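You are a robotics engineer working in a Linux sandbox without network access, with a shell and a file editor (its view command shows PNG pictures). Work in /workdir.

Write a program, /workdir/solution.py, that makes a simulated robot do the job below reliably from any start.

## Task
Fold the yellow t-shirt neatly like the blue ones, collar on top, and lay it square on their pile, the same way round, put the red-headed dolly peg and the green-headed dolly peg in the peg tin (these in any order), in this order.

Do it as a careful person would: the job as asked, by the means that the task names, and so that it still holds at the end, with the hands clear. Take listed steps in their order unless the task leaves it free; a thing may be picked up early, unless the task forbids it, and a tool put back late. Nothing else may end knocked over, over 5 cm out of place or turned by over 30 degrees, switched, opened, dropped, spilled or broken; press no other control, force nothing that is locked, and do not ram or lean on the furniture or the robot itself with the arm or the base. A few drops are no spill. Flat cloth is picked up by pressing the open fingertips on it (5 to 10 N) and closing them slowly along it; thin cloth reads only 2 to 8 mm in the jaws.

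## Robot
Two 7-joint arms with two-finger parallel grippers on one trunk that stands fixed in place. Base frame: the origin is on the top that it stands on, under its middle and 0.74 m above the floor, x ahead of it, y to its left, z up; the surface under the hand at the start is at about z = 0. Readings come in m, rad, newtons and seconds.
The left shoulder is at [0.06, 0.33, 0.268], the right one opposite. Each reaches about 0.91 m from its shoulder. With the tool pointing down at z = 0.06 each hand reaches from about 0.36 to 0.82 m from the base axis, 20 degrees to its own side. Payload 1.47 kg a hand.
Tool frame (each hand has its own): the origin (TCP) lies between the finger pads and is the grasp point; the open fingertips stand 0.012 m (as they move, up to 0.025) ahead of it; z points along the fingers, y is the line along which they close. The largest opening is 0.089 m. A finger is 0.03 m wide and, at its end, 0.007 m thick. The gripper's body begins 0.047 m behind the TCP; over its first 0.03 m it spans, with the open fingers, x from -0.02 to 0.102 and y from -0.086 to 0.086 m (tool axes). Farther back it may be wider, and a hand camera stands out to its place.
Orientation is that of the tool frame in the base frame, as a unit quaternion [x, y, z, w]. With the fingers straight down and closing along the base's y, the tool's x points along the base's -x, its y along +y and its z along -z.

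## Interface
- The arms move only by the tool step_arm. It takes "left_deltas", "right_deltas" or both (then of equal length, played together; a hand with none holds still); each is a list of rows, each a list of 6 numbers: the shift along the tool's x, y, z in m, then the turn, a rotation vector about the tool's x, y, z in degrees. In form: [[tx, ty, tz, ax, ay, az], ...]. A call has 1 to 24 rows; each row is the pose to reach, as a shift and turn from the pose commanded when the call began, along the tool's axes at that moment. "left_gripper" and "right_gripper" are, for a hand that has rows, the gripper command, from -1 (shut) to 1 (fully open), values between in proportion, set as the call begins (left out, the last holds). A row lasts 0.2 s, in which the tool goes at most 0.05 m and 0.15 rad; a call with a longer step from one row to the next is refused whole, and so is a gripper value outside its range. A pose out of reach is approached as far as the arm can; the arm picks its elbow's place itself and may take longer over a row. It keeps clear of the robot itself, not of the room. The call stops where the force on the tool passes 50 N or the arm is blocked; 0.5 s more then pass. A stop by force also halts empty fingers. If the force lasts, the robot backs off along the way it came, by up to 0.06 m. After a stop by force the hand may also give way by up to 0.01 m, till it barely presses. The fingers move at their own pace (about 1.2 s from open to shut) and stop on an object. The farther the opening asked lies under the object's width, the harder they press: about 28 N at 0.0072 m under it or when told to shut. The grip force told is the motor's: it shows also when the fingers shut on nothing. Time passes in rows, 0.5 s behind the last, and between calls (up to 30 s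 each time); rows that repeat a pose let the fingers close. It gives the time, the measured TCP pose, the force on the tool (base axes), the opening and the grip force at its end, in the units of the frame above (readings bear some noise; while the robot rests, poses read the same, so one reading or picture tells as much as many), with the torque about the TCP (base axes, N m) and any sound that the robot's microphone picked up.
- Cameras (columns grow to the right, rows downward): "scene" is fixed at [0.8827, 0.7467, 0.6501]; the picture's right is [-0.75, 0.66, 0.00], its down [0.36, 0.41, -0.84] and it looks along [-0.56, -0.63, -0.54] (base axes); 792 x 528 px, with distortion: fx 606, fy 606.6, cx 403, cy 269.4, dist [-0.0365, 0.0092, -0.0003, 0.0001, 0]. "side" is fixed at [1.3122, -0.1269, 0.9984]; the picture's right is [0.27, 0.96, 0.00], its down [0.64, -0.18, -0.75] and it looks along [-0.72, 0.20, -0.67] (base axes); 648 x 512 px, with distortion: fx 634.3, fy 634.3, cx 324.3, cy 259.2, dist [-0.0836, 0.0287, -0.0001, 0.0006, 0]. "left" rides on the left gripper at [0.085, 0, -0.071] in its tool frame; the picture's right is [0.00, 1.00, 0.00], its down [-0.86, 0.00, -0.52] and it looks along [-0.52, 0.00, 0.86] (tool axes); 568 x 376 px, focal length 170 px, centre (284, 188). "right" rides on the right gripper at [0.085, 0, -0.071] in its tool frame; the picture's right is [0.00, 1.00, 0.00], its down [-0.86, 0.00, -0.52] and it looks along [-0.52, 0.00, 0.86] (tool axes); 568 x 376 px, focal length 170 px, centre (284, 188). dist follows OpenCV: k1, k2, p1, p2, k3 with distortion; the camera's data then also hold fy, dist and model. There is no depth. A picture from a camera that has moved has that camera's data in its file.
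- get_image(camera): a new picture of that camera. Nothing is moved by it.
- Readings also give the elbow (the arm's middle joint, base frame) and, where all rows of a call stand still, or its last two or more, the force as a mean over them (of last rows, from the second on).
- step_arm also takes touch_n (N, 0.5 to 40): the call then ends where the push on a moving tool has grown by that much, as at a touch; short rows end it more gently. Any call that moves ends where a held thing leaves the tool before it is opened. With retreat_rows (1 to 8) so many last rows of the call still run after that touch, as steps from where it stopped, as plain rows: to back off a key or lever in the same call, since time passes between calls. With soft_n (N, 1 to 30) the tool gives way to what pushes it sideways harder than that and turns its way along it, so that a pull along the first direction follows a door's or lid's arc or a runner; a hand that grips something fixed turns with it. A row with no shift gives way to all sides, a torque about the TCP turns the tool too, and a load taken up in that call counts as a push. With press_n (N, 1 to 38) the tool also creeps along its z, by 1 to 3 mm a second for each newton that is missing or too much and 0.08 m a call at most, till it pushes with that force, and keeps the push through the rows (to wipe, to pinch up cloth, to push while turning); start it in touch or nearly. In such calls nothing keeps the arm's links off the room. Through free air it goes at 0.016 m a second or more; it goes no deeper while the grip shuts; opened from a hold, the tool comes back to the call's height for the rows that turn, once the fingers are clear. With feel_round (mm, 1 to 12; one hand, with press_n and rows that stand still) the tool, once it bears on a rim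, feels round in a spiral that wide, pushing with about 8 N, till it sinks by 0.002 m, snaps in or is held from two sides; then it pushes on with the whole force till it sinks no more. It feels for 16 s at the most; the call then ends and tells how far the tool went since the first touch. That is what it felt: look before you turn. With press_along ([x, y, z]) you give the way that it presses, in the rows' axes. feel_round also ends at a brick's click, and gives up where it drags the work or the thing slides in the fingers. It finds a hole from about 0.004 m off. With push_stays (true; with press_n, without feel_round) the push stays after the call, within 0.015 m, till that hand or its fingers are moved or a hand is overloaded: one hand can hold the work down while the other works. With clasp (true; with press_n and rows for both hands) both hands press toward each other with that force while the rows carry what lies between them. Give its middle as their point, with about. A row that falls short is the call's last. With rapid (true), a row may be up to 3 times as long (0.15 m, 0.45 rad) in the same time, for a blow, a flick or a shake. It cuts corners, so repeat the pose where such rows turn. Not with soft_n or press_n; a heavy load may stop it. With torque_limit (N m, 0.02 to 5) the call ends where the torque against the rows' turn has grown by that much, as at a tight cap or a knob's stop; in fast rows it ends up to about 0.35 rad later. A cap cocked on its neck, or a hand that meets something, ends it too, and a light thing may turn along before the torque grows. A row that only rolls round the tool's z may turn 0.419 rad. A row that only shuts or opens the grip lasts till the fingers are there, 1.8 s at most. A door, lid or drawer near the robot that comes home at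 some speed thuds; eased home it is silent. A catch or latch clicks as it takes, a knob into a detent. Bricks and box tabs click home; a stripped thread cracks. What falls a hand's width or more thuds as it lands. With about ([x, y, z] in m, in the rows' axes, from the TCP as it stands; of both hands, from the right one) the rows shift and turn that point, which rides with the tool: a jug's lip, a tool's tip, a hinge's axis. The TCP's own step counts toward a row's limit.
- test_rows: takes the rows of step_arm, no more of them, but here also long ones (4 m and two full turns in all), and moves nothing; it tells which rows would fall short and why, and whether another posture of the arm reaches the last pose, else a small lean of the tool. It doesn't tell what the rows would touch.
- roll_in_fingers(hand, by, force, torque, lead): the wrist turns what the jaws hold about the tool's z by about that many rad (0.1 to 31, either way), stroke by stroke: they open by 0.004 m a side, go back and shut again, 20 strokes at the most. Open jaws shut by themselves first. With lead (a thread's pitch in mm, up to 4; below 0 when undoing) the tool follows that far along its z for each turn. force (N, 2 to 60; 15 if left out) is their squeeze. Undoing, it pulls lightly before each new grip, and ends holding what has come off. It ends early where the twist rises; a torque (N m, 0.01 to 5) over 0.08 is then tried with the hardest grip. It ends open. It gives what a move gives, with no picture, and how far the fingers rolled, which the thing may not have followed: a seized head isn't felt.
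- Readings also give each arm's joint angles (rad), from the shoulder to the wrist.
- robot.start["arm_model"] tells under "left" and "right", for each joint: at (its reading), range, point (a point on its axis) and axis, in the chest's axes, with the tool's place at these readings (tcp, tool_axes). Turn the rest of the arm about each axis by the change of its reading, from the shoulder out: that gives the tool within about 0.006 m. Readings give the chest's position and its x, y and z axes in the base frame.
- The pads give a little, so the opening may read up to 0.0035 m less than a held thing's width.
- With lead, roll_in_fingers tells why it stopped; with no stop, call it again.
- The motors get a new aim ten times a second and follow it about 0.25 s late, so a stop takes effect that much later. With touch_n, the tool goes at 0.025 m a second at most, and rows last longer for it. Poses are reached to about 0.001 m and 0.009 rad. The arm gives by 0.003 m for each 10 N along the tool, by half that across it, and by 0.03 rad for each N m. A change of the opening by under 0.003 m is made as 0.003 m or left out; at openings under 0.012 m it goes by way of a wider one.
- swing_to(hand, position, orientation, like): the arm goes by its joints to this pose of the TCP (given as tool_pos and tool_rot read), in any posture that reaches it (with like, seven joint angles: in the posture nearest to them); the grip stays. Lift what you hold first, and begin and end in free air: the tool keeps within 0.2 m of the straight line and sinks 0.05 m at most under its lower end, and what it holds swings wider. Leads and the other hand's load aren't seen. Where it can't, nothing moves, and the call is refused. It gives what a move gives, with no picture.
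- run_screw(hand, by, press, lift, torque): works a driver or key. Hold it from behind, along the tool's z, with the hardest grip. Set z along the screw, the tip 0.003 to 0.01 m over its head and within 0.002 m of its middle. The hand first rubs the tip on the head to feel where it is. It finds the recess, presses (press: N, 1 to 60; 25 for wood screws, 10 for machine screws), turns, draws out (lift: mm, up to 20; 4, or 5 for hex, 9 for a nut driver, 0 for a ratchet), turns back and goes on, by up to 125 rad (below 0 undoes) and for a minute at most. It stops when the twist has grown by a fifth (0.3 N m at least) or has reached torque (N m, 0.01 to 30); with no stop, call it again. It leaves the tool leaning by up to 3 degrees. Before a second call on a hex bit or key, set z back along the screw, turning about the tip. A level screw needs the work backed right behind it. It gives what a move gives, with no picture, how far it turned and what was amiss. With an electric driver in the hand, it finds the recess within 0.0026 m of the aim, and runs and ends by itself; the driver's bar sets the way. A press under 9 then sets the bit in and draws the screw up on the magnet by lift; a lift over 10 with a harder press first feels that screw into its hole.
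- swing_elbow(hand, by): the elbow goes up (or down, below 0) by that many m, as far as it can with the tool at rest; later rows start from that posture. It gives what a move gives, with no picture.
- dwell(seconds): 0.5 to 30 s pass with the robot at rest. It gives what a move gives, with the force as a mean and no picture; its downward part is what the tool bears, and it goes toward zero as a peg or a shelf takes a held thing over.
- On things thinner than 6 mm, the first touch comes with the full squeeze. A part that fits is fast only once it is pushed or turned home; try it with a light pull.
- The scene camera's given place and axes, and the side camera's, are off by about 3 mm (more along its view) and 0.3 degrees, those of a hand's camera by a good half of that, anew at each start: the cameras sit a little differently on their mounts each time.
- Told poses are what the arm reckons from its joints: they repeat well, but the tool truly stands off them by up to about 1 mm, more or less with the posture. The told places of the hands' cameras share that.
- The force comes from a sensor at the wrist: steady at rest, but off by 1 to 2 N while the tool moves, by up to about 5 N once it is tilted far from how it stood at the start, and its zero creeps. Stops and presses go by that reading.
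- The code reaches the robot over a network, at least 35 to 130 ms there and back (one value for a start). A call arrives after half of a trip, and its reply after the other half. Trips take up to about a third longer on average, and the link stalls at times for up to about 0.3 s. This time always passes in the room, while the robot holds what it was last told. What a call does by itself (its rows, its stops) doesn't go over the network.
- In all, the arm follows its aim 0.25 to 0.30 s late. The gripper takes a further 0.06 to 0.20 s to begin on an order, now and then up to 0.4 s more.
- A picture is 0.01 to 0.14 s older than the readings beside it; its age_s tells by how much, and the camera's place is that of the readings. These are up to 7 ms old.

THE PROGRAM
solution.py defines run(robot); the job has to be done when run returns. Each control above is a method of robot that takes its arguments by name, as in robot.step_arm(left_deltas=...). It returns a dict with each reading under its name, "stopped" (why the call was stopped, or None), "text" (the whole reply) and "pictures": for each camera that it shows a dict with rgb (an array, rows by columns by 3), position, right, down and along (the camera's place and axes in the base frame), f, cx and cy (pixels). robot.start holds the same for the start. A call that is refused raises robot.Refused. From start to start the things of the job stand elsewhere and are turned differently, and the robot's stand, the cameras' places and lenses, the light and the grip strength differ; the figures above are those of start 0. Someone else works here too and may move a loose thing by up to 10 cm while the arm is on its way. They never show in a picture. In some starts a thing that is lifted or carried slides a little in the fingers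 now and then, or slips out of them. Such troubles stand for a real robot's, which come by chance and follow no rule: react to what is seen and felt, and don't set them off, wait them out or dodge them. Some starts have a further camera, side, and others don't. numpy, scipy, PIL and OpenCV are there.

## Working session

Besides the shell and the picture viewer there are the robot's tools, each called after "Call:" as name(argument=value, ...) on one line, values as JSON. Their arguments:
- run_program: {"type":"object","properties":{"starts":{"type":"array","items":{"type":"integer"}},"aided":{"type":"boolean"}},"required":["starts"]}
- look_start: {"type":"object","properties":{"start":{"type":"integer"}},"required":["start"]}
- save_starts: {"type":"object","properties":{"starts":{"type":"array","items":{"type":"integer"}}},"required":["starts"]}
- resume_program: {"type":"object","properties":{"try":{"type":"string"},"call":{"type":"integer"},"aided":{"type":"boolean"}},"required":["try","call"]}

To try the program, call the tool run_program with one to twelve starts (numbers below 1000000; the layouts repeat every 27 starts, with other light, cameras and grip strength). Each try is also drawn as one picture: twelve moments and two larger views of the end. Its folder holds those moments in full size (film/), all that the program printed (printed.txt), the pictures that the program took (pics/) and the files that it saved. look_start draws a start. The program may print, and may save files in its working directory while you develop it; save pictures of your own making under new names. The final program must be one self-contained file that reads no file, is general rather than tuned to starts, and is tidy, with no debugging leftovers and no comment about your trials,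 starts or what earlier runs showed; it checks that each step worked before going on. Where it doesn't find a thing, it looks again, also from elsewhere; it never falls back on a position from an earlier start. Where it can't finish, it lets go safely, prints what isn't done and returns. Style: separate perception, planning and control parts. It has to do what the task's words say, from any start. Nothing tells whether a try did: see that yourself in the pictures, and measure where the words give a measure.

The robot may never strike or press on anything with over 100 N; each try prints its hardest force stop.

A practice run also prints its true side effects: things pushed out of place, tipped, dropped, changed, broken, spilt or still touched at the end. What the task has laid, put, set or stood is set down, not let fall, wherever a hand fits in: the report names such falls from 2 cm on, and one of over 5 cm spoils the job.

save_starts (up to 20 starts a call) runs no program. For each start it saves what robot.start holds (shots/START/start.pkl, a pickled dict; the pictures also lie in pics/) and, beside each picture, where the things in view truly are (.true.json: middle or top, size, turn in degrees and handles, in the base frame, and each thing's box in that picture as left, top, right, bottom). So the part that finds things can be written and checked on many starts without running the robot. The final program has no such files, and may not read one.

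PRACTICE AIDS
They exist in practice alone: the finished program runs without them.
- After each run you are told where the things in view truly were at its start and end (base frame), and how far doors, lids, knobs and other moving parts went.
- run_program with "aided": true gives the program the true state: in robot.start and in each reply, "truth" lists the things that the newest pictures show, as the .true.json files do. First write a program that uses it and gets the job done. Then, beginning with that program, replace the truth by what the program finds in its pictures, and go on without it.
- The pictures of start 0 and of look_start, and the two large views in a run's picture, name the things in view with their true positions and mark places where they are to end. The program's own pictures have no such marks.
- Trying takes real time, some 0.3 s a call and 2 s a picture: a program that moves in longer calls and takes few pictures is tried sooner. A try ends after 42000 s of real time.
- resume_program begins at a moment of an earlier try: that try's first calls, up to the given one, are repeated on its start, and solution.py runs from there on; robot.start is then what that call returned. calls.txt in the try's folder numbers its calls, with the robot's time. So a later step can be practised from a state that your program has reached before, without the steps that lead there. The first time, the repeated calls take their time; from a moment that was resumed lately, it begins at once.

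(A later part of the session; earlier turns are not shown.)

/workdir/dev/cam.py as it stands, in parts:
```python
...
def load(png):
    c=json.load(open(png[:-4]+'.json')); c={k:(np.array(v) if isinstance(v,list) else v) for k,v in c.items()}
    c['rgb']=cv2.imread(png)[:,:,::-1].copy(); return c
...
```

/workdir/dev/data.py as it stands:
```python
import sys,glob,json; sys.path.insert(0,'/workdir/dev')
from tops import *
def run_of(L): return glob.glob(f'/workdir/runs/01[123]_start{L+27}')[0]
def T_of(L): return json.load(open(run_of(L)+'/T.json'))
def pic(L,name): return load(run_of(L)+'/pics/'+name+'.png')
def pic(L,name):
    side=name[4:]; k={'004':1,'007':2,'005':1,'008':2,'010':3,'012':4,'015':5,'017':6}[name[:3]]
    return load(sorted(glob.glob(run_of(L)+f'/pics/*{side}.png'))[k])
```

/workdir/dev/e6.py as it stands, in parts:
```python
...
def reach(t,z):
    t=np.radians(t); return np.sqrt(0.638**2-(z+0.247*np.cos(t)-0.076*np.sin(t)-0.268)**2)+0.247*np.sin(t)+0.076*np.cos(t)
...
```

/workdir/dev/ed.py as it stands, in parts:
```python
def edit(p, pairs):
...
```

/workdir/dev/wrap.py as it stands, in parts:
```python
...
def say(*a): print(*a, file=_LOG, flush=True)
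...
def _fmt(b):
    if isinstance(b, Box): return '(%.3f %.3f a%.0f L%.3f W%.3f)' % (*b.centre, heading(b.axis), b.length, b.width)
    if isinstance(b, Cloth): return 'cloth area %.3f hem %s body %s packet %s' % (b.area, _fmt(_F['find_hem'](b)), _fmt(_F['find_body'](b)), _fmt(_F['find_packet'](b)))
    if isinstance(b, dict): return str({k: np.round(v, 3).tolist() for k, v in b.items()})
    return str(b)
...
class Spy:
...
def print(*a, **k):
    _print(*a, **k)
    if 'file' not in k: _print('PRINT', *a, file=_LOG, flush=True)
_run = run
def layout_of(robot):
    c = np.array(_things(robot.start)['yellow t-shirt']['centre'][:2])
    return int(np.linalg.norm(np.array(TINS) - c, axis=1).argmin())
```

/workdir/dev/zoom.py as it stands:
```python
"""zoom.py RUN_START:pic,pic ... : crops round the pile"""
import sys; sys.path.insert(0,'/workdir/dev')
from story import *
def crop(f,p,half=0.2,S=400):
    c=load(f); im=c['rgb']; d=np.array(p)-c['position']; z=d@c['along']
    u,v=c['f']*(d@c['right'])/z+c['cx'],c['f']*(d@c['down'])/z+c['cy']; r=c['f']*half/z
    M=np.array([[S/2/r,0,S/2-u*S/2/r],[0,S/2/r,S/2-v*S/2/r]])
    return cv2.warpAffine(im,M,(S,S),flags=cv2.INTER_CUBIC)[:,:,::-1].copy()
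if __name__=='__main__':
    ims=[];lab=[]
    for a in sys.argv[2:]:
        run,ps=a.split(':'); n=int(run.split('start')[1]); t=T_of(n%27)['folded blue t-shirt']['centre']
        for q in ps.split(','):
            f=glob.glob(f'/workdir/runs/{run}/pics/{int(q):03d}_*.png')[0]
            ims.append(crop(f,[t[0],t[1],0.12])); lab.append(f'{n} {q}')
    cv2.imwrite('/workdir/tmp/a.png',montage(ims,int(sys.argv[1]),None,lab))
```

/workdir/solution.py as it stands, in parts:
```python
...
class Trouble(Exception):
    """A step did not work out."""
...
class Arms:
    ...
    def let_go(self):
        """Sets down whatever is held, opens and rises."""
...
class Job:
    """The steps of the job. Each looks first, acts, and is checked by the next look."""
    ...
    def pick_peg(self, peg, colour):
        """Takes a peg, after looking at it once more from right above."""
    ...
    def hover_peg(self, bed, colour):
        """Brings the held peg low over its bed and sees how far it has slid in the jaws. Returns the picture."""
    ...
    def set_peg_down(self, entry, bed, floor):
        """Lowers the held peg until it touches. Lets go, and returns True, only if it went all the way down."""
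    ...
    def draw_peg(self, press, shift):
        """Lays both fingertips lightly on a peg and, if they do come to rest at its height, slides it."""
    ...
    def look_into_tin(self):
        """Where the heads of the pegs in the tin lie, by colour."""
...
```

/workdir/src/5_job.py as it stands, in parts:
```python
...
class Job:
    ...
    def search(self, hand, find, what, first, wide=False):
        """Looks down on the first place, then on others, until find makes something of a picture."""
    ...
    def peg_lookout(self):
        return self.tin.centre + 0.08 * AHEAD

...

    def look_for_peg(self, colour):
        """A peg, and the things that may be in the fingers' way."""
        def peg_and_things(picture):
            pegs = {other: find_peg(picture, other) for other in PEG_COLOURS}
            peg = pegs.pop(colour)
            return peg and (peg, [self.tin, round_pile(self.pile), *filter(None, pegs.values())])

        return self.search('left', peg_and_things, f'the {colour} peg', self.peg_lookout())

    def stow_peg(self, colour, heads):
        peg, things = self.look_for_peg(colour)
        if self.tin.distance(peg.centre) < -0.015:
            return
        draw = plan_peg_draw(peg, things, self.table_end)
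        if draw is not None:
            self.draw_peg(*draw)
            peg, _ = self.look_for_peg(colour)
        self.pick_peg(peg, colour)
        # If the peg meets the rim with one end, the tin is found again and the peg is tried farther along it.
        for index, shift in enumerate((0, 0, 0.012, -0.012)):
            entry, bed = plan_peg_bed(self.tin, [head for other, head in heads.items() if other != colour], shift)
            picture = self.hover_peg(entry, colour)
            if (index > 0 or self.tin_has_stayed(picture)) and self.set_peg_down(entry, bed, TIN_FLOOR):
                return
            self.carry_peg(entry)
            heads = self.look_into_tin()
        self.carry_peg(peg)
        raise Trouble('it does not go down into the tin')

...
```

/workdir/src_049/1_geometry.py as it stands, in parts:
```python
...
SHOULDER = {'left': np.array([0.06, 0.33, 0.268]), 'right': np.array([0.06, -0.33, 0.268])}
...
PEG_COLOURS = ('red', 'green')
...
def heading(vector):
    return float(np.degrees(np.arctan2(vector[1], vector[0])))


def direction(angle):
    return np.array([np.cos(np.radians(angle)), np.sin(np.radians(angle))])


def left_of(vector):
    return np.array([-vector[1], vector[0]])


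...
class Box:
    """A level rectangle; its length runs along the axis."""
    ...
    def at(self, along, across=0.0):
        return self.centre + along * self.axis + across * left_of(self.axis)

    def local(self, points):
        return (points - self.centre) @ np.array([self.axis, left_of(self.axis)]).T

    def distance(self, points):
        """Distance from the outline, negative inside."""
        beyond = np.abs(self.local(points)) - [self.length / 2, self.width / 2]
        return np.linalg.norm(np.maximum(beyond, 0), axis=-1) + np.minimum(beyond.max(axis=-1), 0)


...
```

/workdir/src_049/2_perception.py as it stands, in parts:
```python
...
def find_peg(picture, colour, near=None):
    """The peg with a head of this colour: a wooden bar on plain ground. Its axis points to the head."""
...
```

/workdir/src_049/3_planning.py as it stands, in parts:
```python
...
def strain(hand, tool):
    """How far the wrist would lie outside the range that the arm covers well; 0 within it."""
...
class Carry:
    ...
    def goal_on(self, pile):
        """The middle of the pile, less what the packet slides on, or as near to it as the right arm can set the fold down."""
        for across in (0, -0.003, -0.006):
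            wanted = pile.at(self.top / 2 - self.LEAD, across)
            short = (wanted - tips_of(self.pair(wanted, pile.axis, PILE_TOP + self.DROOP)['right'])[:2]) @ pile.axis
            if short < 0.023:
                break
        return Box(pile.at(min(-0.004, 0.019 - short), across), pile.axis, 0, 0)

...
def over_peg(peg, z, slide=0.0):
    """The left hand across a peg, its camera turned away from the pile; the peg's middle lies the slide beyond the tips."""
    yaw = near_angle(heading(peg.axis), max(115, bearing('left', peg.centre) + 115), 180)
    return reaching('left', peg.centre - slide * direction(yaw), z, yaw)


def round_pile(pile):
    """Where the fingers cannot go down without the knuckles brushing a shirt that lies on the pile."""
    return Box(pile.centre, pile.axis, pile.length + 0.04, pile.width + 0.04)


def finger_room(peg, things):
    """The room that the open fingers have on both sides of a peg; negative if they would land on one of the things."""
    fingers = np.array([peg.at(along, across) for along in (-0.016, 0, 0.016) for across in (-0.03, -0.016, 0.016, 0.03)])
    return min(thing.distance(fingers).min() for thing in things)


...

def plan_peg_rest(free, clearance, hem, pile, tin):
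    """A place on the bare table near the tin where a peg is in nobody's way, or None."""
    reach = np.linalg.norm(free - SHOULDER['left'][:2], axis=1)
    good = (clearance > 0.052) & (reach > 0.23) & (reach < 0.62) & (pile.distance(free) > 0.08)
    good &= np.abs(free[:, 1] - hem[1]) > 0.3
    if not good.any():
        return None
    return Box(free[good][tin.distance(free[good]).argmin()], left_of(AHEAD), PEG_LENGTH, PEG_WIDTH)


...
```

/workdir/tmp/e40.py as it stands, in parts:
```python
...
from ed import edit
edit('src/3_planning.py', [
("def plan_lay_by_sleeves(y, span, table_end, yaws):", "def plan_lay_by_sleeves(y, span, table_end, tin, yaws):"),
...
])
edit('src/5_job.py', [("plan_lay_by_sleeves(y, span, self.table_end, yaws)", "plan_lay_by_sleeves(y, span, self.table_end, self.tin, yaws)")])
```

```bash
cd /workdir && grep -H "peg" runs/0{33,35,40,43,49,50}_*/printed.txt | grep -v "Done: the" | sed 's/runs\///; s/\/printed.txt//' | cut -c1-170 | uniq -c; cat > dev/pegtrack.py <<'E'
import sys; sys.path.insert(0,'/workdir/dev')
from zoom import *
for a in sys.argv[1:]:
    run,col=a.split(':'); out=[]
    for f in sorted(glob.glob(f'/workdir/runs/{run}/pics/*left.png')):
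        p=load(f)
        if p['position'][2]<0.16: continue
        try: g=find_peg(p,col)
        except Exception as e: g=None
        if g is not None:
            s='(%.3f %.3f %d)'%(*g.centre,heading(g.axis))
            if not out or np.linalg.norm(g.centre-last)>.008: out.append(f[-12:-9]+s)
            last=g.centre
    print(a,' '.join(out))
E
python3 dev/pegtrack.py 049_start171:red 049_start172:green 050_start221:green 050_start227:green 050_start182:green; cat dev/a_crowd.py; cat dev/build.py
```

```text
      1 033_start136:Not done: the pegs are not both in the tin (not in the tin: the green peg).
      1 033_start139:A try with the red peg failed: it is not in the jaws
      4 033_start139:A try with the red peg failed: the fingers met something on the way down
      1 033_start139:Not done: the pegs are not both in the tin (not in the tin: the red peg).
      1 033_start140:A try with the green peg failed: stopped in row 3 (left hand): the held thing left the tool; the commanded pose is now the measured one
      1 033_start144:A try with the red peg failed: it is not in the jaws
      1 040_start161:A try with the green peg failed: stopped in row 3 (left hand): the held thing left the tool; the commanded pose is now the measured one
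      1 043_start196:A try with the green peg failed: it is not in the jaws
      1 043_start212:A try with the red peg failed: it is not in the jaws
      1 049_start171:A try with the red peg failed: stopped in row 3 (left hand): the held thing left the tool; the commanded pose is now the measured one
      1 049_start172:A try with the green peg failed: stopped in row 3 (left hand): the held thing left the tool; the commanded pose is now the measured one
      1 050_start182:A try with the green peg failed: stopped in row 14 (left hand): the held thing left the tool; the commanded pose is now the measured one
      5 050_start182:A try with the green peg failed: the fingers met something on the way down
      1 050_start182:Not done: the pegs are not both in the tin (not in the tin: the green peg).
      1 050_start221:A try with the green peg failed: it is not in the jaws
      1 050_start227:A try with the green peg failed: it is not in the jaws
049_start171:red 000(0.405 0.249 103) 107(0.371 0.309 107) 133(0.387 0.300 108) 143(0.296 0.357 90) 148(0.285 0.258 88)
049_start172:green 000(0.554 0.269 124) 004(0.562 0.277 125) 122(0.531 0.333 -124) 134(0.623 0.417 -97)
050_start221:green 000(0.408 0.264 -174) 123(0.427 0.226 -174) 135(0.560 0.366 -91) 139(0.285 0.263 90)
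050_start227:green 000(0.502 0.306 137) 134(0.418 0.323 136) 150(0.288 0.341 92)
050_start182:green 000(0.805 0.477 14) 004(0.612 0.265 -152) 108(0.359 0.544 177) 113(0.611 0.264 -151) 116(0.779 0.373 34) 127(0.429 0.325 178)
def _prologue(self):
    """draws a peg up against the tin, the pile or the other peg"""
    L = _L[0]; self.look_into_tin()
    pic = self.arms.photo('left'); pegs = {c: find_peg(pic, c) for c in PEG_COLOURS}
    mode = _MODE[L % len(_MODE)]
    c = min(pegs, key=lambda c: self.tin.distance(pegs[c].centre)); o = [k for k in pegs if k != c][0]
    if mode == 'tin':
        bed = Box(self.tin.centre + 0.078 * AHEAD, self.tin.axis, .09, .016); shift = -0.027 * AHEAD
    elif mode == 'end':
        bed = Box(self.tin.centre + [0, -0.10], left_of(self.tin.axis), .09, .016); shift = np.array([0, 0.028])
    elif mode == 'pile':
        bed = Box(np.array([self.tin.centre[0] + 0.11, self.pile.at(0, -0.16)[1]]), self.pile.axis, .09, .016); shift = np.array([0, 0.04]); c, o = o, c
    else:
        side = np.sign(left_of(pegs[o].axis) @ (np.array([self.tin.centre[0] + .11, self.tin.centre[1]]) - pegs[o].centre))
        bed = Box(pegs[o].at(0, side * 0.045), pegs[o].axis, .09, .016); shift = -side * 0.027 * left_of(pegs[o].axis)
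    say('MODE', mode, c, _fmt(bed), shift)
    for _ in range(3):
        try:
            self.pick_peg(self.search('left', lambda p: find_peg(p, c), 'peg', self.peg_lookout()), c); self.hover_peg(bed, c)
            if not self.set_peg_down(bed, bed, 0.002): raise Trouble('way')
            break
        except Trouble as t:
            say('prologue', t); self.arms.let_go()
    peg = self.search('left', lambda p: find_peg(p, c), 'peg', self.peg_lookout())
    self.draw_peg(Box(peg.centre - 0.008 * unit(shift), left_of(peg.axis), 0, 0), shift)
    say('PROLOGUE DONE')
    return True
_MODE = ['tin', 'end', 'pile', 'peg']; _L = [0]
Job.do_shirt = _prologue
_ppd = plan_peg_draw
def plan_peg_draw(peg, things, te):
    r = _ppd(peg, things, te); say('   plan_peg_draw room %.3f' % finger_room(peg, things), r and (_fmt(r[0]), r[1].round(3))); return r
def run(robot):
    _L[0] = layout_of(robot); say('layout', _L[0])
    _run(Spy(robot))
"""build.py [addon.py]: solution.py = src (+ wrap + addon)"""
import sys,glob,json; sys.path.insert(0,'/workdir/dev')
s=''.join(open(f).read() for f in sorted(glob.glob('/workdir/src/[1-5]_*.py')))
if sys.argv[1:]:
    from data import T_of
    s+=open('/workdir/dev/wrap.py').read()+'TINS = '+json.dumps([T_of(L)['yellow t-shirt']['centre'][:2] for L in range(27)])+'\n'+open(sys.argv[1]).read()
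compile(s,'s','exec'); open('/workdir/solution.py','w').write(s)
```

```bash
cd /workdir && cat dev/ed.py; cat dev/lib.py; sed -n 1,200p dev/wrap.py | head -70; cat dev/a_pegs.py; cat dev/a_side.py
```

```text
def edit(p, pairs):
    p='/workdir/'+p; s=open(p).read()
    for a,b in pairs:
        if isinstance(a,tuple):
            i=s.index(a[0]); j=s.index(a[1],i); s=s[:i]+b+s[j:]
        else:
            assert s.count(a)==1,(a,s.count(a)); s=s.replace(a,b)
    open(p,'w').write(s)
import sys,time,glob; sys.path.insert(0,'/workdir/dev')
from data import *
VARIANT={'depth':0.022,'turn':-90,'opening':0.03}
exec(''.join(open(f).read() for f in sorted(glob.glob('/workdir/src/[1-5]_*.py'))))


# ------------------------------------------------------------------ development add-on
import time as _time, pickle as _pickle
_LOG = open('log.txt', 'w')
def say(*a): print(*a, file=_LOG, flush=True)
def _things(rep):
    T = rep.get('truth', []); T = T if isinstance(T, list) else T['things']
    out = {}
    for t in T:
        if 'centre' in t and (t['name'] not in out or t['centre'][2] > out[t['name']]['centre'][2]): out[t['name']] = t
    return out
def _fmt(b):
    if isinstance(b, Box): return '(%.3f %.3f a%.0f L%.3f W%.3f)' % (*b.centre, heading(b.axis), b.length, b.width)
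    if isinstance(b, Cloth): return 'cloth area %.3f hem %s body %s packet %s' % (b.area, _fmt(_F['find_hem'](b)), _fmt(_F['find_body'](b)), _fmt(_F['find_packet'](b)))
    if isinstance(b, dict): return str({k: np.round(v, 3).tolist() for k, v in b.items()})
    return str(b)
_F = {k: globals()[k] for k in ('find_hem', 'find_body', 'find_packet', 'find_cloth', 'find_pile', 'find_tin', 'find_peg', 'heads_in_tin', 'find_held_head')}
def _logged(name):
    def f(*a):
        t = _time.process_time(); r = _F[name](*a); say('      ', name, a[1] if name == 'find_peg' else '', _fmt(r), 'cpu %.2f' % (_time.process_time() - t)); return r
    return f
for _k in ('find_cloth', 'find_pile', 'find_tin', 'find_peg', 'heads_in_tin', 'find_held_head'): globals()[_k] = _logged(_k)
class Enough(Exception): pass
class Spy:
    def __init__(s, robot):
        s.r = robot; s.start = robot.start; s.Refused = robot.Refused; s.n = 0; s.t0 = _time.time(); s.seen = {}; s.t = 0
    def where(s):
        import sys
        f, out = sys._getframe(2), []
        while f:
            n = f.f_code.co_name
            if not n.startswith(('_', '<')) and n not in ('run', 'achieve', 'do_shirt', 'spread', 'move', 'travel') and 'Job' in str(type(f.f_locals.get('self'))) + ('Job' if 'Arms' in str(type(f.f_locals.get('self'))) else '') and n not in out: out.append(n)
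            f = f.f_back
        return '/'.join(out[::-1])
    def log(s, l, w):
        s.n += 1; s.t = l['t']
        say(f"[{_time.time()-s.t0:.0f}s t={l['t']:.1f} c{s.n}] {w}", *[f"{h[0]}:{np.round(l[h+'_tool_pos'],3)} F{np.round(l[h+'_contact_force'],1)} w{l[h+'_width']*1000:.1f} q{np.round(l[h+'_joint angles'][:3],1)}" for h in HANDS], (l['stopped'] or '')[:90])
        extra = [t for t in l['text'].split('\n') if t and not t.startswith(('left_', 'right_', 'chest', 't:', 'left joints allow', 'right joints allow'))]
        if extra and not l['stopped']: say('     TEXT', ' | '.join(extra)[:400])
        return l
    cap = 1e9
    def step_arm(s, **a):
        if s.t > s.cap: raise Enough()
        return s.log(s.r.step_arm(**a), s.where())
    def swing_to(s, **a): return s.log(s.r.swing_to(**a), 'swing')
    def get_image(s, camera):
        r = s.r.get_image(camera=camera); s.n += 1
        for k, t in _things(r).items():
            d = {q: t[q] for q in ('centre', 'yaw', 'tilt', 'corners', 'own_corners', 'neck', 'lies_open', 'top_z') if q in t}
            d.update({q: t[q] for q in t if q not in d and q not in ('name', 'size', 'box', 'foot_top_z', 'box_px') and 'yellow' in k})
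            if d != s.seen.get(k) and any(w in k for w in ('shirt', 'peg')) and 'board' not in k: say('     truth', k, d)
            s.seen[k] = d
        say(f'   c{s.n} photo {camera}')
        return r
def _snap_after(name, cams):
    old = getattr(Arms, name)
    def f(self, *a, **k):
        try: return old(self, *a, **k)
        finally:
            for c in cams:
                if c in self.robot.start['pictures'] or c == 'scene': self.robot.get_image(camera=c)
    setattr(Arms, name, f)
_print = print
def print(*a, **k):
    _print(*a, **k)
    if 'file' not in k: _print('PRINT', *a, file=_LOG, flush=True)
_run = run
def layout_of(robot):
    c = np.array(_things(robot.start)['yellow t-shirt']['centre'][:2])
Job.do_shirt = lambda self: True
def run(robot):
    say('layout', layout_of(robot))
    _run(Spy(robot))
def run(robot):
    r = Spy(robot); job = Job(r); arms = job.arms
    job.pile = Box(np.array([0.3285943098700332, 0.5132285024155453]), np.array([0.9988973260866202, 0.04694818353248951]), 0.2384265637594198, 0.20757932427870737)
    job.table_end = 0.522; job.hem_place = np.array([0.52, -0.020000000000000046]); job.tin = Box(np.array([0.242, 0.265]), direction(90), .125, .085)
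    job.obstacles = np.array([[0.182, -0.35], [0.182, -0.348], [0.182, -0.346], [0.182, -0.344], [0.182, -0.342], [0.182, -0.34], [0.182, -0.338], [0.182, -0.336], [0.182, -0.334], [0.182, -0.332], [0.182, -0.33], [0.182, -0.328], [0.182, -0.326], [0.182, -0.324], [0.182, -0.322], [0.182, -0.32], [0.182, -0.318], [0.182, -0.316], [0.182, -0.314], [0.182, -0.312], [0.182, -0.31], [0.182, -0.308], [0.182, -0.306], [0.182, -0.304], [0.182, -0.302], [0.182, -0.3], [0.182, -0.298], [0.182, -0.296], [0.182, -0.294], [0.182, -0.292], [0.182, -0.29], [0.182, -0.288], [0.182, -0.286], [0.182, -0.284], [0.182, -0.282], [0.182, -0.28], [0.182, -0.278], [0.182, -0.276], [0.182, 0.25], [0.182, 0.252], [0.182, 0.254], [0.182, 0.256], [0.182, 0.258], [0.182, 0.26], [0.182, 0.262], [0.182, 0.264], [0.182, 0.266], [0.182, 0.268], [0.182, 0.27], [0.182, 0.272], [0.182, 0.274], [0.182, 0.276], [0.182, 0.278], [0.182, 0.28], [0.182, 0.282], [0.182, 0.284], [0.182, 0.286], [0.182, 0.288], [0.182, 0.29], [0.182, 0.292], [0.182, 0.294], [0.182, 0.296], [0.182, 0.298], [0.182, 0.3], [0.182, 0.302], [0.182, 0.304], [0.182, 0.306], [0.182, 0.308], [0.182, 0.31], [0.182, 0.312], [0.182, 0.314], [0.182, 0.316], [0.182, 0.318], [0.182, 0.32], [0.182, 0.322], [0.182, 0.324], [0.182, 0.326], [0.182, 0.328], [0.182, 0.33], [0.182, 0.332], [0.182, 0.334], [0.182, 0.336], [0.182, 0.338], [0.182, 0.34], [0.182, 0.342], [0.182, 0.344], [0.182, 0.346], [0.182, 0.348], [0.184, -0.276], [0.184, -0.274], [0.184, 0.246], [0.184, 0.248], [0.184, 0.25], [0.186, -0.274], [0.186, 0.242], [0.186, 0.244], [0.186, 0.246], [0.188, -0.274], [0.188, -0.272], [0.188, 0.24], [0.188, 0.242], [0.19, -0.272], [0.19, -0.27], [0.19, 0.234], [0.19, 0.236], [0.19, 0.238], [0.19, 0.24], [0.192, -0.27], [0.192, -0.268], [0.192, 0.208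], [0.192, 0.21], [0.192, 0.212], [0.192, 0.214], [0.192, 0.216], [0.192, 0.218], [0.192, 0.22], [0.192, 0.222], [0.192, 0.224], [0.192, 0.226], [0.192, 0.228], [0.192, 0.23], [0.192, 0.232], [0.192, 0.234], [0.194, -0.268], [0.194, 0.206], [0.194, 0.208], [0.196, -0.268], [0.196, -0.266], [0.196, 0.204], [0.196, 0.206], [0.198, -0.266], [0.198, 0.204], [0.2, -0.266], [0.2, -0.264], [0.2, 0.202], [0.2, 0.204], [0.202, -0.264], [0.202, 0.202], [0.204, -0.264], [0.204, 0.202], [0.206, -0.264], [0.206, 0.202], [0.208, -0.264], [0.208, -0.262], [0.208, 0.202], [0.21, -0.262], [0.21, 0.202], [0.212, -0.262], [0.212, 0.202], [0.214, -0.264], [0.214, -0.262], [0.214, 0.202], [0.216, -0.264], [0.216, 0.202], [0.218, -0.264], [0.218, 0.202], [0.22, -0.264], [0.22, 0.202], [0.222, -0.264], [0.222, 0.202], [0.224, -0.264], [0.224, 0.202], [0.226, -0.264], [0.226, 0.202], [0.228, -0.264], [0.228, 0.202], [0.23, -0.264], [0.23, 0.202], [0.232, -0.266], [0.232, -0.264], [0.232, 0.202], [0.234, -0.266], [0.234, 0.202], [0.236, -0.266], [0.236, 0.202], [0.238, -0.266], [0.238, 0.202], [0.24, -0.266], [0.24, 0.202], [0.242, -0.266], [0.242, 0.202], [0.244, -0.266], [0.244, 0.202], [0.246, -0.268], [0.246, -0.266], [0.246, 0.202], [0.248, -0.268], [0.248, 0.202], [0.25, -0.268], [0.25, 0.202], [0.252, -0.268], [0.252, 0.202], [0.254, -0.268], [0.254, 0.202], [0.256, -0.27], [0.256, -0.268], [0.256, 0.202], [0.258, -0.27], [0.258, 0.202], [0.26, -0.27], [0.26, 0.202], [0.262, -0.27], [0.262, 0.202], [0.264, -0.27], [0.264, 0.202], [0.266, -0.27], [0.266, 0.202], [0.268, -0.27], [0.268, 0.202], [0.27, -0.272], [0.27, -0.27], [0.27, 0.202], [0.272, -0.272], [0.272, 0.202], [0.274, -0.272], [0.274, 0.202], [0.276, -0.272], [0.276, 0.202], [0.278, -0.274], [0.278, -0.272], [0.278, 0.202], [0.28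, -0.274], [0.28, 0.202], [0.28, 0.344], [0.28, 0.346], [0.28, 0.348], [0.282, -0.274], [0.282, 0.202], [0.282, 0.342], [0.282, 0.344], [0.284, -0.274], [0.284, 0.202], [0.284, 0.342], [0.286, -0.276], [0.286, -0.274], [0.286, 0.202], [0.286, 0.34], [0.286, 0.342], [0.288, -0.276], [0.288, 0.202], [0.288, 0.34], [0.29, -0.276], [0.29, 0.202], [0.29, 0.204], [0.29, 0.34], [0.292, -0.276], [0.292, 0.204], [0.292, 0.34], [0.294, -0.276], [0.294, 0.204], [0.294, 0.34], [0.296, -0.276], [0.296, 0.204], [0.296, 0.34], [0.298, -0.276], [0.298, 0.204], [0.298, 0.34], [0.3, -0.276], [0.3, 0.204], [0.3, 0.34], [0.302, -0.276], [0.302, 0.204], [0.302, 0.34], [0.304, -0.276], [0.304, 0.204], [0.304, 0.34], [0.306, -0.276], [0.306, 0.204], [0.306, 0.34], [0.308, -0.276], [0.308, 0.204], [0.308, 0.34], [0.308, 0.342], [0.31, -0.276], [0.31, 0.204], [0.31, 0.342], [0.31, 0.344], [0.312, -0.278], [0.312, -0.276], [0.312, 0.204], [0.312, 0.344], [0.314, -0.278], [0.314, 0.204], [0.314, 0.344], [0.314, 0.346], [0.316, -0.278], [0.316, 0.204], [0.316, 0.346], [0.316, 0.348], [0.318, -0.278], [0.318, 0.204], [0.318, 0.348], [0.32, -0.28], [0.32, -0.278], [0.32, 0.204], [0.32, 0.348], [0.322, -0.28], [0.322, 0.204], [0.322, 0.348], [0.324, -0.28], [0.324, 0.204], [0.324, 0.348], [0.326, -0.28], [0.326, 0.204], [0.326, 0.348], [0.328, -0.28], [0.328, 0.204], [0.328, 0.346], [0.328, 0.348], [0.33, -0.28], [0.33, 0.204], [0.33, 0.346], [0.332, -0.28], [0.332, 0.204], [0.332, 0.346], [0.334, -0.28], [0.334, 0.204], [0.334, 0.346], [0.336, -0.282], [0.336, -0.28], [0.336, 0.204], [0.336, 0.346], [0.338, -0.282], [0.338, 0.204], [0.338, 0.346], [0.34, -0.282], [0.34, 0.204], [0.34, 0.346], [0.342, -0.282], [0.342, 0.204], [0.342, 0.346], [0.344, -0.284], [0.344, -0.282], [0.344, 0.204], [0.344, 0.346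], [0.346, -0.284], [0.346, 0.204], [0.346, 0.344], [0.346, 0.346], [0.348, -0.284], [0.348, 0.204], [0.348, 0.344], [0.35, -0.284], [0.35, 0.204], [0.35, 0.344], [0.352, -0.284], [0.352, 0.204], [0.352, 0.344], [0.354, -0.284], [0.354, 0.204], [0.354, 0.344], [0.356, -0.284], [0.356, 0.204], [0.356, 0.344], [0.358, -0.284], [0.358, 0.204], [0.358, 0.344], [0.36, -0.284], [0.36, 0.204], [0.36, 0.344], [0.362, -0.284], [0.362, 0.204], [0.362, 0.342], [0.362, 0.344], [0.364, -0.284], [0.364, 0.204], [0.364, 0.342], [0.366, -0.284], [0.366, 0.204], [0.366, 0.342], [0.368, -0.284], [0.368, 0.204], [0.368, 0.342], [0.37, -0.284], [0.37, 0.204], [0.37, 0.342], [0.372, -0.284], [0.372, 0.204], [0.372, 0.342], [0.374, -0.286], [0.374, -0.284], [0.374, 0.204], [0.374, 0.342], [0.376, -0.286], [0.376, 0.204], [0.376, 0.342], [0.378, -0.286], [0.378, 0.204], [0.378, 0.342], [0.38, -0.288], [0.38, -0.286], [0.38, 0.204], [0.38, 0.342], [0.382, -0.288], [0.382, 0.204], [0.382, 0.342], [0.384, -0.288], [0.384, 0.204], [0.384, 0.342], [0.386, -0.288], [0.386, 0.204], [0.386, 0.342], [0.388, -0.288], [0.388, 0.204], [0.388, 0.342], [0.39, -0.288], [0.39, 0.204], [0.39, 0.342], [0.392, -0.288], [0.392, 0.204], [0.392, 0.342], [0.394, -0.288], [0.394, 0.204], [0.394, 0.342], [0.396, -0.288], [0.396, 0.204], [0.396, 0.342], [0.398, -0.288], [0.398, 0.204], [0.398, 0.342], [0.4, -0.288], [0.4, 0.204], [0.4, 0.342], [0.402, -0.29], [0.402, -0.288], [0.402, 0.204], [0.402, 0.342], [0.404, -0.29], [0.404, 0.204], [0.404, 0.342], [0.406, -0.292], [0.406, -0.29], [0.406, 0.204], [0.406, 0.342], [0.408, -0.292], [0.408, 0.204], [0.408, 0.342], [0.41, -0.292], [0.41, 0.204], [0.41, 0.342], [0.412, -0.292], [0.412, 0.204], [0.412, 0.342], [0.414, -0.294], [0.414, -0.292], [0.414, 0.204], [0.414, 0.238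], [0.414, 0.24], [0.414, 0.242], [0.414, 0.244], [0.414, 0.246], [0.414, 0.342], [0.416, -0.294], [0.416, 0.204], [0.416, 0.238], [0.416, 0.246], [0.416, 0.248], [0.416, 0.342], [0.418, -0.294], [0.418, 0.204], [0.418, 0.238], [0.418, 0.248], [0.418, 0.25], [0.418, 0.342], [0.42, -0.294], [0.42, 0.204], [0.42, 0.238], [0.42, 0.25], [0.42, 0.342], [0.422, -0.294], [0.422, 0.204], [0.422, 0.238], [0.422, 0.24], [0.422, 0.25], [0.422, 0.342], [0.424, -0.294], [0.424, 0.204], [0.424, 0.24], [0.424, 0.242], [0.424, 0.25], [0.424, 0.342], [0.426, -0.294], [0.426, 0.204], [0.426, 0.242], [0.426, 0.25], [0.426, 0.342], [0.428, -0.294], [0.428, 0.204], [0.428, 0.242], [0.428, 0.244], [0.428, 0.246], [0.428, 0.248], [0.428, 0.25], [0.428, 0.342], [0.43, -0.294], [0.43, 0.204], [0.43, 0.342], [0.432, -0.296], [0.432, -0.294], [0.432, 0.204], [0.432, 0.342], [0.434, -0.296], [0.434, 0.204], [0.434, 0.342], [0.436, -0.296], [0.436, 0.204], [0.436, 0.342], [0.438, -0.296], [0.438, 0.204], [0.438, 0.342], [0.44, -0.296], [0.44, 0.204], [0.44, 0.342], [0.442, -0.296], [0.442, 0.204], [0.442, 0.34], [0.442, 0.342], [0.444, -0.296], [0.444, 0.204], [0.444, 0.34], [0.446, -0.298], [0.446, -0.296], [0.446, 0.204], [0.446, 0.206], [0.446, 0.302], [0.446, 0.304], [0.446, 0.306], [0.446, 0.308], [0.446, 0.31], [0.446, 0.312], [0.446, 0.314], [0.446, 0.316], [0.446, 0.318], [0.446, 0.32], [0.446, 0.322], [0.446, 0.324], [0.446, 0.326], [0.446, 0.328], [0.446, 0.33], [0.446, 0.332], [0.446, 0.334], [0.446, 0.336], [0.446, 0.338], [0.446, 0.34], [0.448, -0.298], [0.448, 0.206], [0.448, 0.208], [0.448, 0.262], [0.448, 0.264], [0.448, 0.266], [0.448, 0.268], [0.448, 0.27], [0.448, 0.272], [0.448, 0.274], [0.448, 0.276], [0.448, 0.278], [0.448, 0.28], [0.448, 0.282], [0.448, 0.284], [0.448, 0.286],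 [0.448, 0.288], [0.448, 0.29], [0.448, 0.292], [0.448, 0.294], [0.448, 0.296], [0.448, 0.298], [0.448, 0.3], [0.448, 0.302], [0.45, -0.298], [0.45, 0.208], [0.45, 0.21], [0.45, 0.212], [0.45, 0.214], [0.45, 0.216], [0.45, 0.218], [0.45, 0.22], [0.45, 0.222], [0.45, 0.224], [0.45, 0.26], [0.45, 0.262], [0.452, -0.298], [0.452, 0.224], [0.452, 0.226], [0.452, 0.228], [0.452, 0.26], [0.454, -0.298], [0.454, 0.228], [0.454, 0.26], [0.456, -0.3], [0.456, -0.298], [0.456, 0.228], [0.456, 0.23], [0.456, 0.26], [0.458, -0.302], [0.458, -0.3], [0.458, 0.23], [0.458, 0.26], [0.46, -0.302], [0.46, 0.23], [0.46, 0.26], [0.462, -0.304], [0.462, -0.302], [0.462, 0.23], [0.462, 0.26], [0.464, -0.308], [0.464, -0.306], [0.464, -0.304], [0.464, 0.23], [0.464, 0.232], [0.464, 0.26], [0.466, -0.31], [0.466, -0.308], [0.466, 0.232], [0.466, 0.26], [0.468, -0.312], [0.468, -0.31], [0.468, 0.232], [0.468, 0.26], [0.468, 0.262], [0.47, -0.316], [0.47, -0.314], [0.47, -0.312], [0.47, 0.232], [0.47, 0.262], [0.472, -0.318], [0.472, -0.316], [0.472, 0.232], [0.472, 0.262], [0.474, -0.322], [0.474, -0.32], [0.474, -0.318], [0.474, 0.232], [0.474, 0.234], [0.474, 0.262], [0.476, -0.324], [0.476, -0.322], [0.476, 0.234], [0.476, 0.262], [0.478, -0.328], [0.478, -0.326], [0.478, -0.324], [0.478, 0.234], [0.478, 0.236], [0.478, 0.262], [0.478, 0.264], [0.48, -0.33], [0.48, -0.328], [0.48, 0.236], [0.48, 0.264], [0.482, -0.332], [0.482, -0.33], [0.482, 0.236], [0.482, 0.264], [0.484, -0.336], [0.484, -0.334], [0.484, -0.332], [0.484, 0.236], [0.484, 0.264], [0.486, -0.338], [0.486, -0.336], [0.486, 0.236], [0.486, 0.238], [0.486, 0.264], [0.488, -0.34], [0.488, -0.338], [0.488, 0.238], [0.488, 0.264], [0.488, 0.266], [0.49, -0.344], [0.49, -0.342], [0.49, -0.34], [0.49, 0.238], [0.49, 0.24], [0.49, 0.266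], [0.492, -0.348], [0.492, -0.346], [0.492, -0.344], [0.492, 0.24], [0.492, 0.266], [0.494, -0.35], [0.494, -0.348], [0.494, 0.24], [0.494, 0.266], [0.496, 0.24], [0.496, 0.242], [0.496, 0.244], [0.496, 0.246], [0.496, 0.248], [0.496, 0.25], [0.496, 0.252], [0.496, 0.254], [0.496, 0.256], [0.496, 0.258], [0.496, 0.26], [0.496, 0.262], [0.496, 0.264], [0.496, 0.266]])
    job.cloth_place = np.array([0.305, -0.02]); job.cloth_is_wide = True
    job.cloth = _F['find_cloth'](robot.start['pictures']['right'], 0.005)
    print('result', job.fold_side(-1), job.fold_side(1), job.tuck_sleeve(-1), job.tuck_sleeve(1), job.achieve(lambda cloth: find_packet(cloth) is not None, job.fold_in_half))
```

```bash
cd /workdir && cp -r src src_050 && cat > tmp/e51.py <<'E'
import sys; sys.path.insert(0,'/workdir/dev')
from ed import edit
edit('src/3_planning.py',[
(('def finger_room(peg, things):','def plan_peg_rest('),'''def least_gap(points, things, shifts):
    """How near a group of points comes to any of the things, for each of its shifts."""
    return np.min([thing.distance(np.array(points) + shifts[..., None, :]).min(axis=-1) for thing in things], axis=0)


def finger_room(peg, things, shifts=np.zeros(2)):
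    """The room that the open fingers have on both sides of a peg; negative if they would land on one of the things."""
    fingers = [peg.at(along, across) for along in (-0.016, 0, 0.016) for across in (-0.03, -0.016, 0.016, 0.03)]
    return least_gap(fingers, things, shifts)


def plan_peg_draw(peg, tin, pile, others, table_end):
    """For a peg that is hemmed in: a press on its open side, and the shortest shift that draws it clear. Else None.

    One that cannot be drawn clear of the pile as well is at least drawn away from the hard things.
    """
    things = [tin, pile, *others]
    side = max((-0.008, 0.008), key=lambda across: min(thing.distance(peg.at(0, across)) for thing in things))
    moving = [peg.at(along, across) for along in np.linspace(-1, 1, 7) * peg.length / 2 for across in (-0.008, 0.008)]
    moving += [peg.at(along, side + across) for along in (-0.027, -0.014, 0.014, 0.027) for across in (-0.015, 0.015)]
    shifts = np.arange(0, 0.16, 0.005)[:, None, None] * direction(np.arange(0, 360, 3)).T
    places = peg.centre + shifts
    is_open = ((places[..., 0] <= max(peg.centre[0], table_end - 0.06))
               & (np.linalg.norm(places - SHOULDER['left'][:2], axis=-1) > 0.2))
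    is_open[0] = True
    for thing in things:
        gaps = least_gap(moving, [thing], shifts)
        is_open &= gaps > np.minimum(gaps[0], 0.006) - 0.002
    is_open = np.logical_and.accumulate(is_open)
    for avoided in ([tin, round_pile(pile), *others], [tin, *others]):
        if finger_room(peg, avoided) > 0:
            return None
        for ways, rooms in zip(shifts, finger_room(peg, avoided, shifts) * is_open):
            if rooms.max() > 0.015:
                return Box(peg.at(0, side), left_of(peg.axis), 0, 0), ways[rooms.argmax()]
    return None


'''),
("for across in (0, -0.003, -0.006):","for across in (-0.002, -0.004, -0.006):"),
])
edit('src/5_job.py',[
(('    def look_for_peg(self, colour):','    def stow_peg('),'''    def look_for_peg(self, colour):
        """A peg, and the other pegs in view."""
        def peg_and_others(picture):
            pegs = {other: find_peg(picture, other) for other in PEG_COLOURS}
            peg = pegs.pop(colour)
            return peg and (peg, list(filter(None, pegs.values())))

        return self.search('left', peg_and_others, f'the {colour} peg', self.peg_lookout())

'''),
("peg, things = self.look_for_peg(colour)","peg, others = self.look_for_peg(colour)"),
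("plan_peg_draw(peg, things, self.table_end)","plan_peg_draw(peg, self.tin, self.pile, others, self.table_end)"),
])
E
python3 tmp/e51.py && cat > dev/drawmap.py <<'E'
"""old against new draw planner on random peg places round the tin"""
import sys; sys.path.insert(0,'/workdir/dev')
from lib import *
import glob,time
old={}; exec(''.join(open(f).read() for f in sorted(glob.glob('/workdir/src_050/[1-5]_*.py'))),old)
rng=np.random.default_rng(0); from collections import Counter
C=Counter(); worst=0; ex=[]
for L in range(27):
    T=T_of(L); b=T['folded blue t-shirt']; t=T['peg tin']
    pile=Box(np.array(b['centre'][:2]),direction(b['yaw']-90),.229,.189); tin=Box(np.array(t.get('centre',t.get('top'))[:2]),direction(t['yaw']),.125,.085)
    end=pile.centre[0]+.165; k=0
    while k<60:
        peg=Box(tin.centre+rng.uniform([-.1,-.12],[.25,.14]),direction(rng.uniform(0,360)) if k%2 else direction(rng.normal(0,4)),.09,.016)
        sp=np.linspace(peg.at(-.045),peg.at(.045),9)
        if min(tin.distance(sp).min(),pile.distance(sp).min())<.008 or peg.centre[0]>end-.03 or np.linalg.norm(peg.centre-SHOULDER['left'][:2])<.16: continue
        k+=1; th=[tin,round_pile(pile)]
        state='free' if finger_room(peg,th)>0 else 'tin' if finger_room(peg,[tin])<=0 else 'pile'
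        o=old['plan_peg_draw'](peg,th,end); t0=time.process_time(); n=plan_peg_draw(peg,tin,pile,[],end); worst=max(worst,time.process_time()-t0)
        C[state,'old' if o else '-', '-' if n is None else 'new long' if np.linalg.norm(n[1])>.075 else 'new']+=1
        if state=='tin' and n is None: ex.append((L,np.round(tin.local(peg.centre),3),int(heading(peg.axis)),np.round(peg.centre,2)))
for k in sorted(C): print(k,C[k])
print('cpu',worst); [print(e) for e in ex[:12]]
tin=Box(np.array([.399,.248]),direction(89),.125,.085); pile=Box(np.array([.494,.457]),direction(6),.229,.189)
print(plan_peg_draw(Box(np.array([.43,.326]),direction(179),.09,.016),tin,pile,[],.66))
E
python3 dev/drawmap.py
```

```text
('free', '-', '-') 1271
('pile', '-', '-') 6
('pile', '-', 'new') 3
('pile', '-', 'new long') 15
('pile', 'old', '-') 12
('pile', 'old', 'new') 191
('pile', 'old', 'new long') 2
('tin', '-', 'new') 9
('tin', '-', 'new long') 15
('tin', 'old', '-') 7
('tin', 'old', 'new') 87
('tin', 'old', 'new long') 2
cpu 0.033748639999998886
(2, array([0.088, 0.05 ]), -2, array([0.24, 0.34]))
(6, array([0.083, 0.059]), -172, array([0.23, 0.34]))
(9, array([0.055, 0.069]), -72, array([0.22, 0.31]))
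(9, array([-0.001,  0.059]), 82, array([0.23, 0.25]))
(11, array([0.023, 0.068]), -75, array([0.23, 0.36]))
(11, array([0.031, 0.072]), -112, array([0.23, 0.36]))
(11, array([-0.075,  0.064]), 104, array([0.24, 0.26]))
(Box(centre=array([0.43013962, 0.33399878]), axis=array([-0.01745241, -0.9998477 ]), length=0, width=0), array([-1.05000000e-01,  1.28587914e-17]))
```

```bash
cd /workdir && cat > tmp/e52.py <<'E'
import sys; sys.path.insert(0,'/workdir/dev')
from ed import edit
edit('src/3_planning.py',[
(('    places = peg.centre + shifts','    for thing in things:\n        gaps'),'''    reach = np.linalg.norm(peg.centre + shifts - SHOULDER['left'][:2], axis=-1)
    is_open = (shifts[..., 0] <= max(0, table_end - 0.06 - peg.centre[0])) & (reach >= np.minimum(reach[0] - 0.025, 0.19))
'''),
])
E
python3 tmp/e52.py && python3 dev/drawmap.py && python3 - <<'E'
import sys; sys.path.insert(0,'/workdir/dev')
from lib import *
for r in (.13,.15,.165,.19):
  for yaw in (0,90):
    p=over_peg(Box(np.array([.06+r,.33]),direction(yaw),0,0),.016); print(r,p.round(2),round(strain('left',p),3))
E
```

```text
('free', '-', '-') 1271
('pile', '-', '-') 6
('pile', '-', 'new') 3
('pile', '-', 'new long') 15
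('pile', 'old', '-') 3
('pile', 'old', 'new') 202
('tin', '-', 'new') 9
('tin', '-', 'new long') 15
('tin', 'old', 'new') 95
('tin', 'old', 'new long') 1
cpu 0.0315946699999996
(Box(centre=array([0.43013962, 0.33399878]), axis=array([-0.01745241, -0.9998477 ]), length=0, width=0), array([-1.05000000e-01,  1.28587914e-17]))
0.13 [ 2.00e-01  3.30e-01  4.00e-02  1.80e+02 -1.95e+01  0.00e+00] 0.0
0.13 [ 2.00e-01  3.30e-01  4.00e-02  9.00e+01 -1.95e+01  0.00e+00] 0.0
0.15 [ 2.2e-01  3.3e-01  4.0e-02  1.8e+02 -1.5e+01  0.0e+00] 0.0
0.15 [ 2.2e-01  3.3e-01  4.0e-02  9.0e+01 -1.5e+01  0.0e+00] 0.0
0.165 [ 2.3e-01  3.3e-01  4.0e-02  1.8e+02 -1.2e+01  0.0e+00] 0.0
0.165 [ 2.3e-01  3.3e-01  4.0e-02  9.0e+01 -1.2e+01  0.0e+00] 0.0
0.19 [ 2.5e-01  3.3e-01  4.0e-02  1.8e+02 -7.5e+00  0.0e+00] 0.0
0.19 [ 2.5e-01  3.3e-01  4.0e-02  9.0e+01 -7.5e+00  0.0e+00] 0.0
```

```bash
cd /workdir && sed -i 's/np.minimum(reach\[0\] - 0.025, 0.19)/np.minimum(reach[0] - 0.025, 0.2)/' src/3_planning.py && cat > dev/a_gutter.py <<'E'
def _prologue(self):
    """puts a peg into the gutter between the tin and the pile"""
    L = _L[0]; self.look_into_tin()
    c = PEG_COLOURS[L % 2]
    along = left_of(self.tin.axis) * np.sign(left_of(self.tin.axis)[0])
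    bed = Box(self.tin.centre + 0.105 * along + 0.083 * left_of(along), along, .09, .016)
    shift = -[0.075, 0.11, 0.055][L % 3] * along
    say('MODE', c, _fmt(bed), shift)
    for _ in range(3):
        try:
            self.pick_peg(self.search('left', lambda p: find_peg(p, c), 'peg', self.peg_lookout()), c); self.hover_peg(bed, c)
            if not self.set_peg_down(bed, bed, 0.002): raise Trouble('way')
            break
        except Trouble as t:
            say('prologue', t); self.arms.let_go()
    peg = self.search('left', lambda p: find_peg(p, c), 'peg', self.peg_lookout())
    self.draw_peg(Box(peg.centre + 0.005 * left_of(along), left_of(along), 0, 0), shift)
    say('PROLOGUE DONE')
    return True
_L = [0]
Job.do_shirt = _prologue
Job.clear_pegs_from_pile = lambda *a: None
_ppd = plan_peg_draw
def plan_peg_draw(peg, tin, pile, others, te):
    r = _ppd(peg, tin, pile, others, te)
    print('draw', _fmt(peg), 'room tin %.3f pile %.3f' % (finger_room(peg, [tin]), finger_room(peg, [round_pile(pile)])), r and r[1].round(3)); return r
def run(robot):
    _L[0] = layout_of(robot); say('layout', _L[0])
    _run(Spy(robot))
E
python3 dev/build.py dev/a_gutter.py && tail -3 dev/wrap.py; python3 - <<'E'
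import sys; sys.path.insert(0,'/workdir/dev')
from data import *
for L in range(27):
    T=T_of(L); b=T['folded blue t-shirt']['centre']; t=T['peg tin']; t=t.get('centre',t.get('top'))
    print(L,t[:2],'gap %.3f'%(b[1]-t[1]-.157),end=' | ')
E
```

```text
def layout_of(robot):
    c = np.array(_things(robot.start)['yellow t-shirt']['centre'][:2])
    return int(np.linalg.norm(np.array(TINS) - c, axis=1).argmin())
0 [0.442, 0.305] gap 0.048 | 1 [0.451, 0.176] gap 0.077 | 2 [0.292, 0.255] gap 0.044 | 3 [0.442, 0.205] gap 0.048 | 4 [0.444, 0.193] gap 0.060 | 5 [0.292, 0.255] gap 0.040 | 6 [0.292, 0.255] gap 0.050 | 7 [0.442, 0.205] gap 0.043 | 8 [0.445, 0.189] gap 0.065 | 9 [0.292, 0.255] gap 0.037 | 10 [0.342, 0.305] gap 0.050 | 11 [0.299, 0.337] gap 0.066 | 12 [0.442, 0.205] gap 0.043 | 13 [0.442, 0.205] gap 0.048 | 14 [0.452, 0.199] gap 0.048 | 15 [0.392, 0.255] gap 0.049 | 16 [0.304, 0.322] gap 0.077 | 17 [0.45, 0.194] gap 0.059 | 18 [0.295, 0.23] gap 0.073 | 19 [0.442, 0.205] gap 0.048 | 20 [0.394, 0.247] gap 0.053 | 21 [0.445, 0.168] gap 0.085 | 22 [0.405, 0.246] gap 0.057 | 23 [0.442, 0.205] gap 0.048 | 24 [0.242, 0.265] gap 0.080 | 25 [0.397, 0.218] gap 0.085 | 26 [0.342, 0.255] gap 0.048 | 
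```

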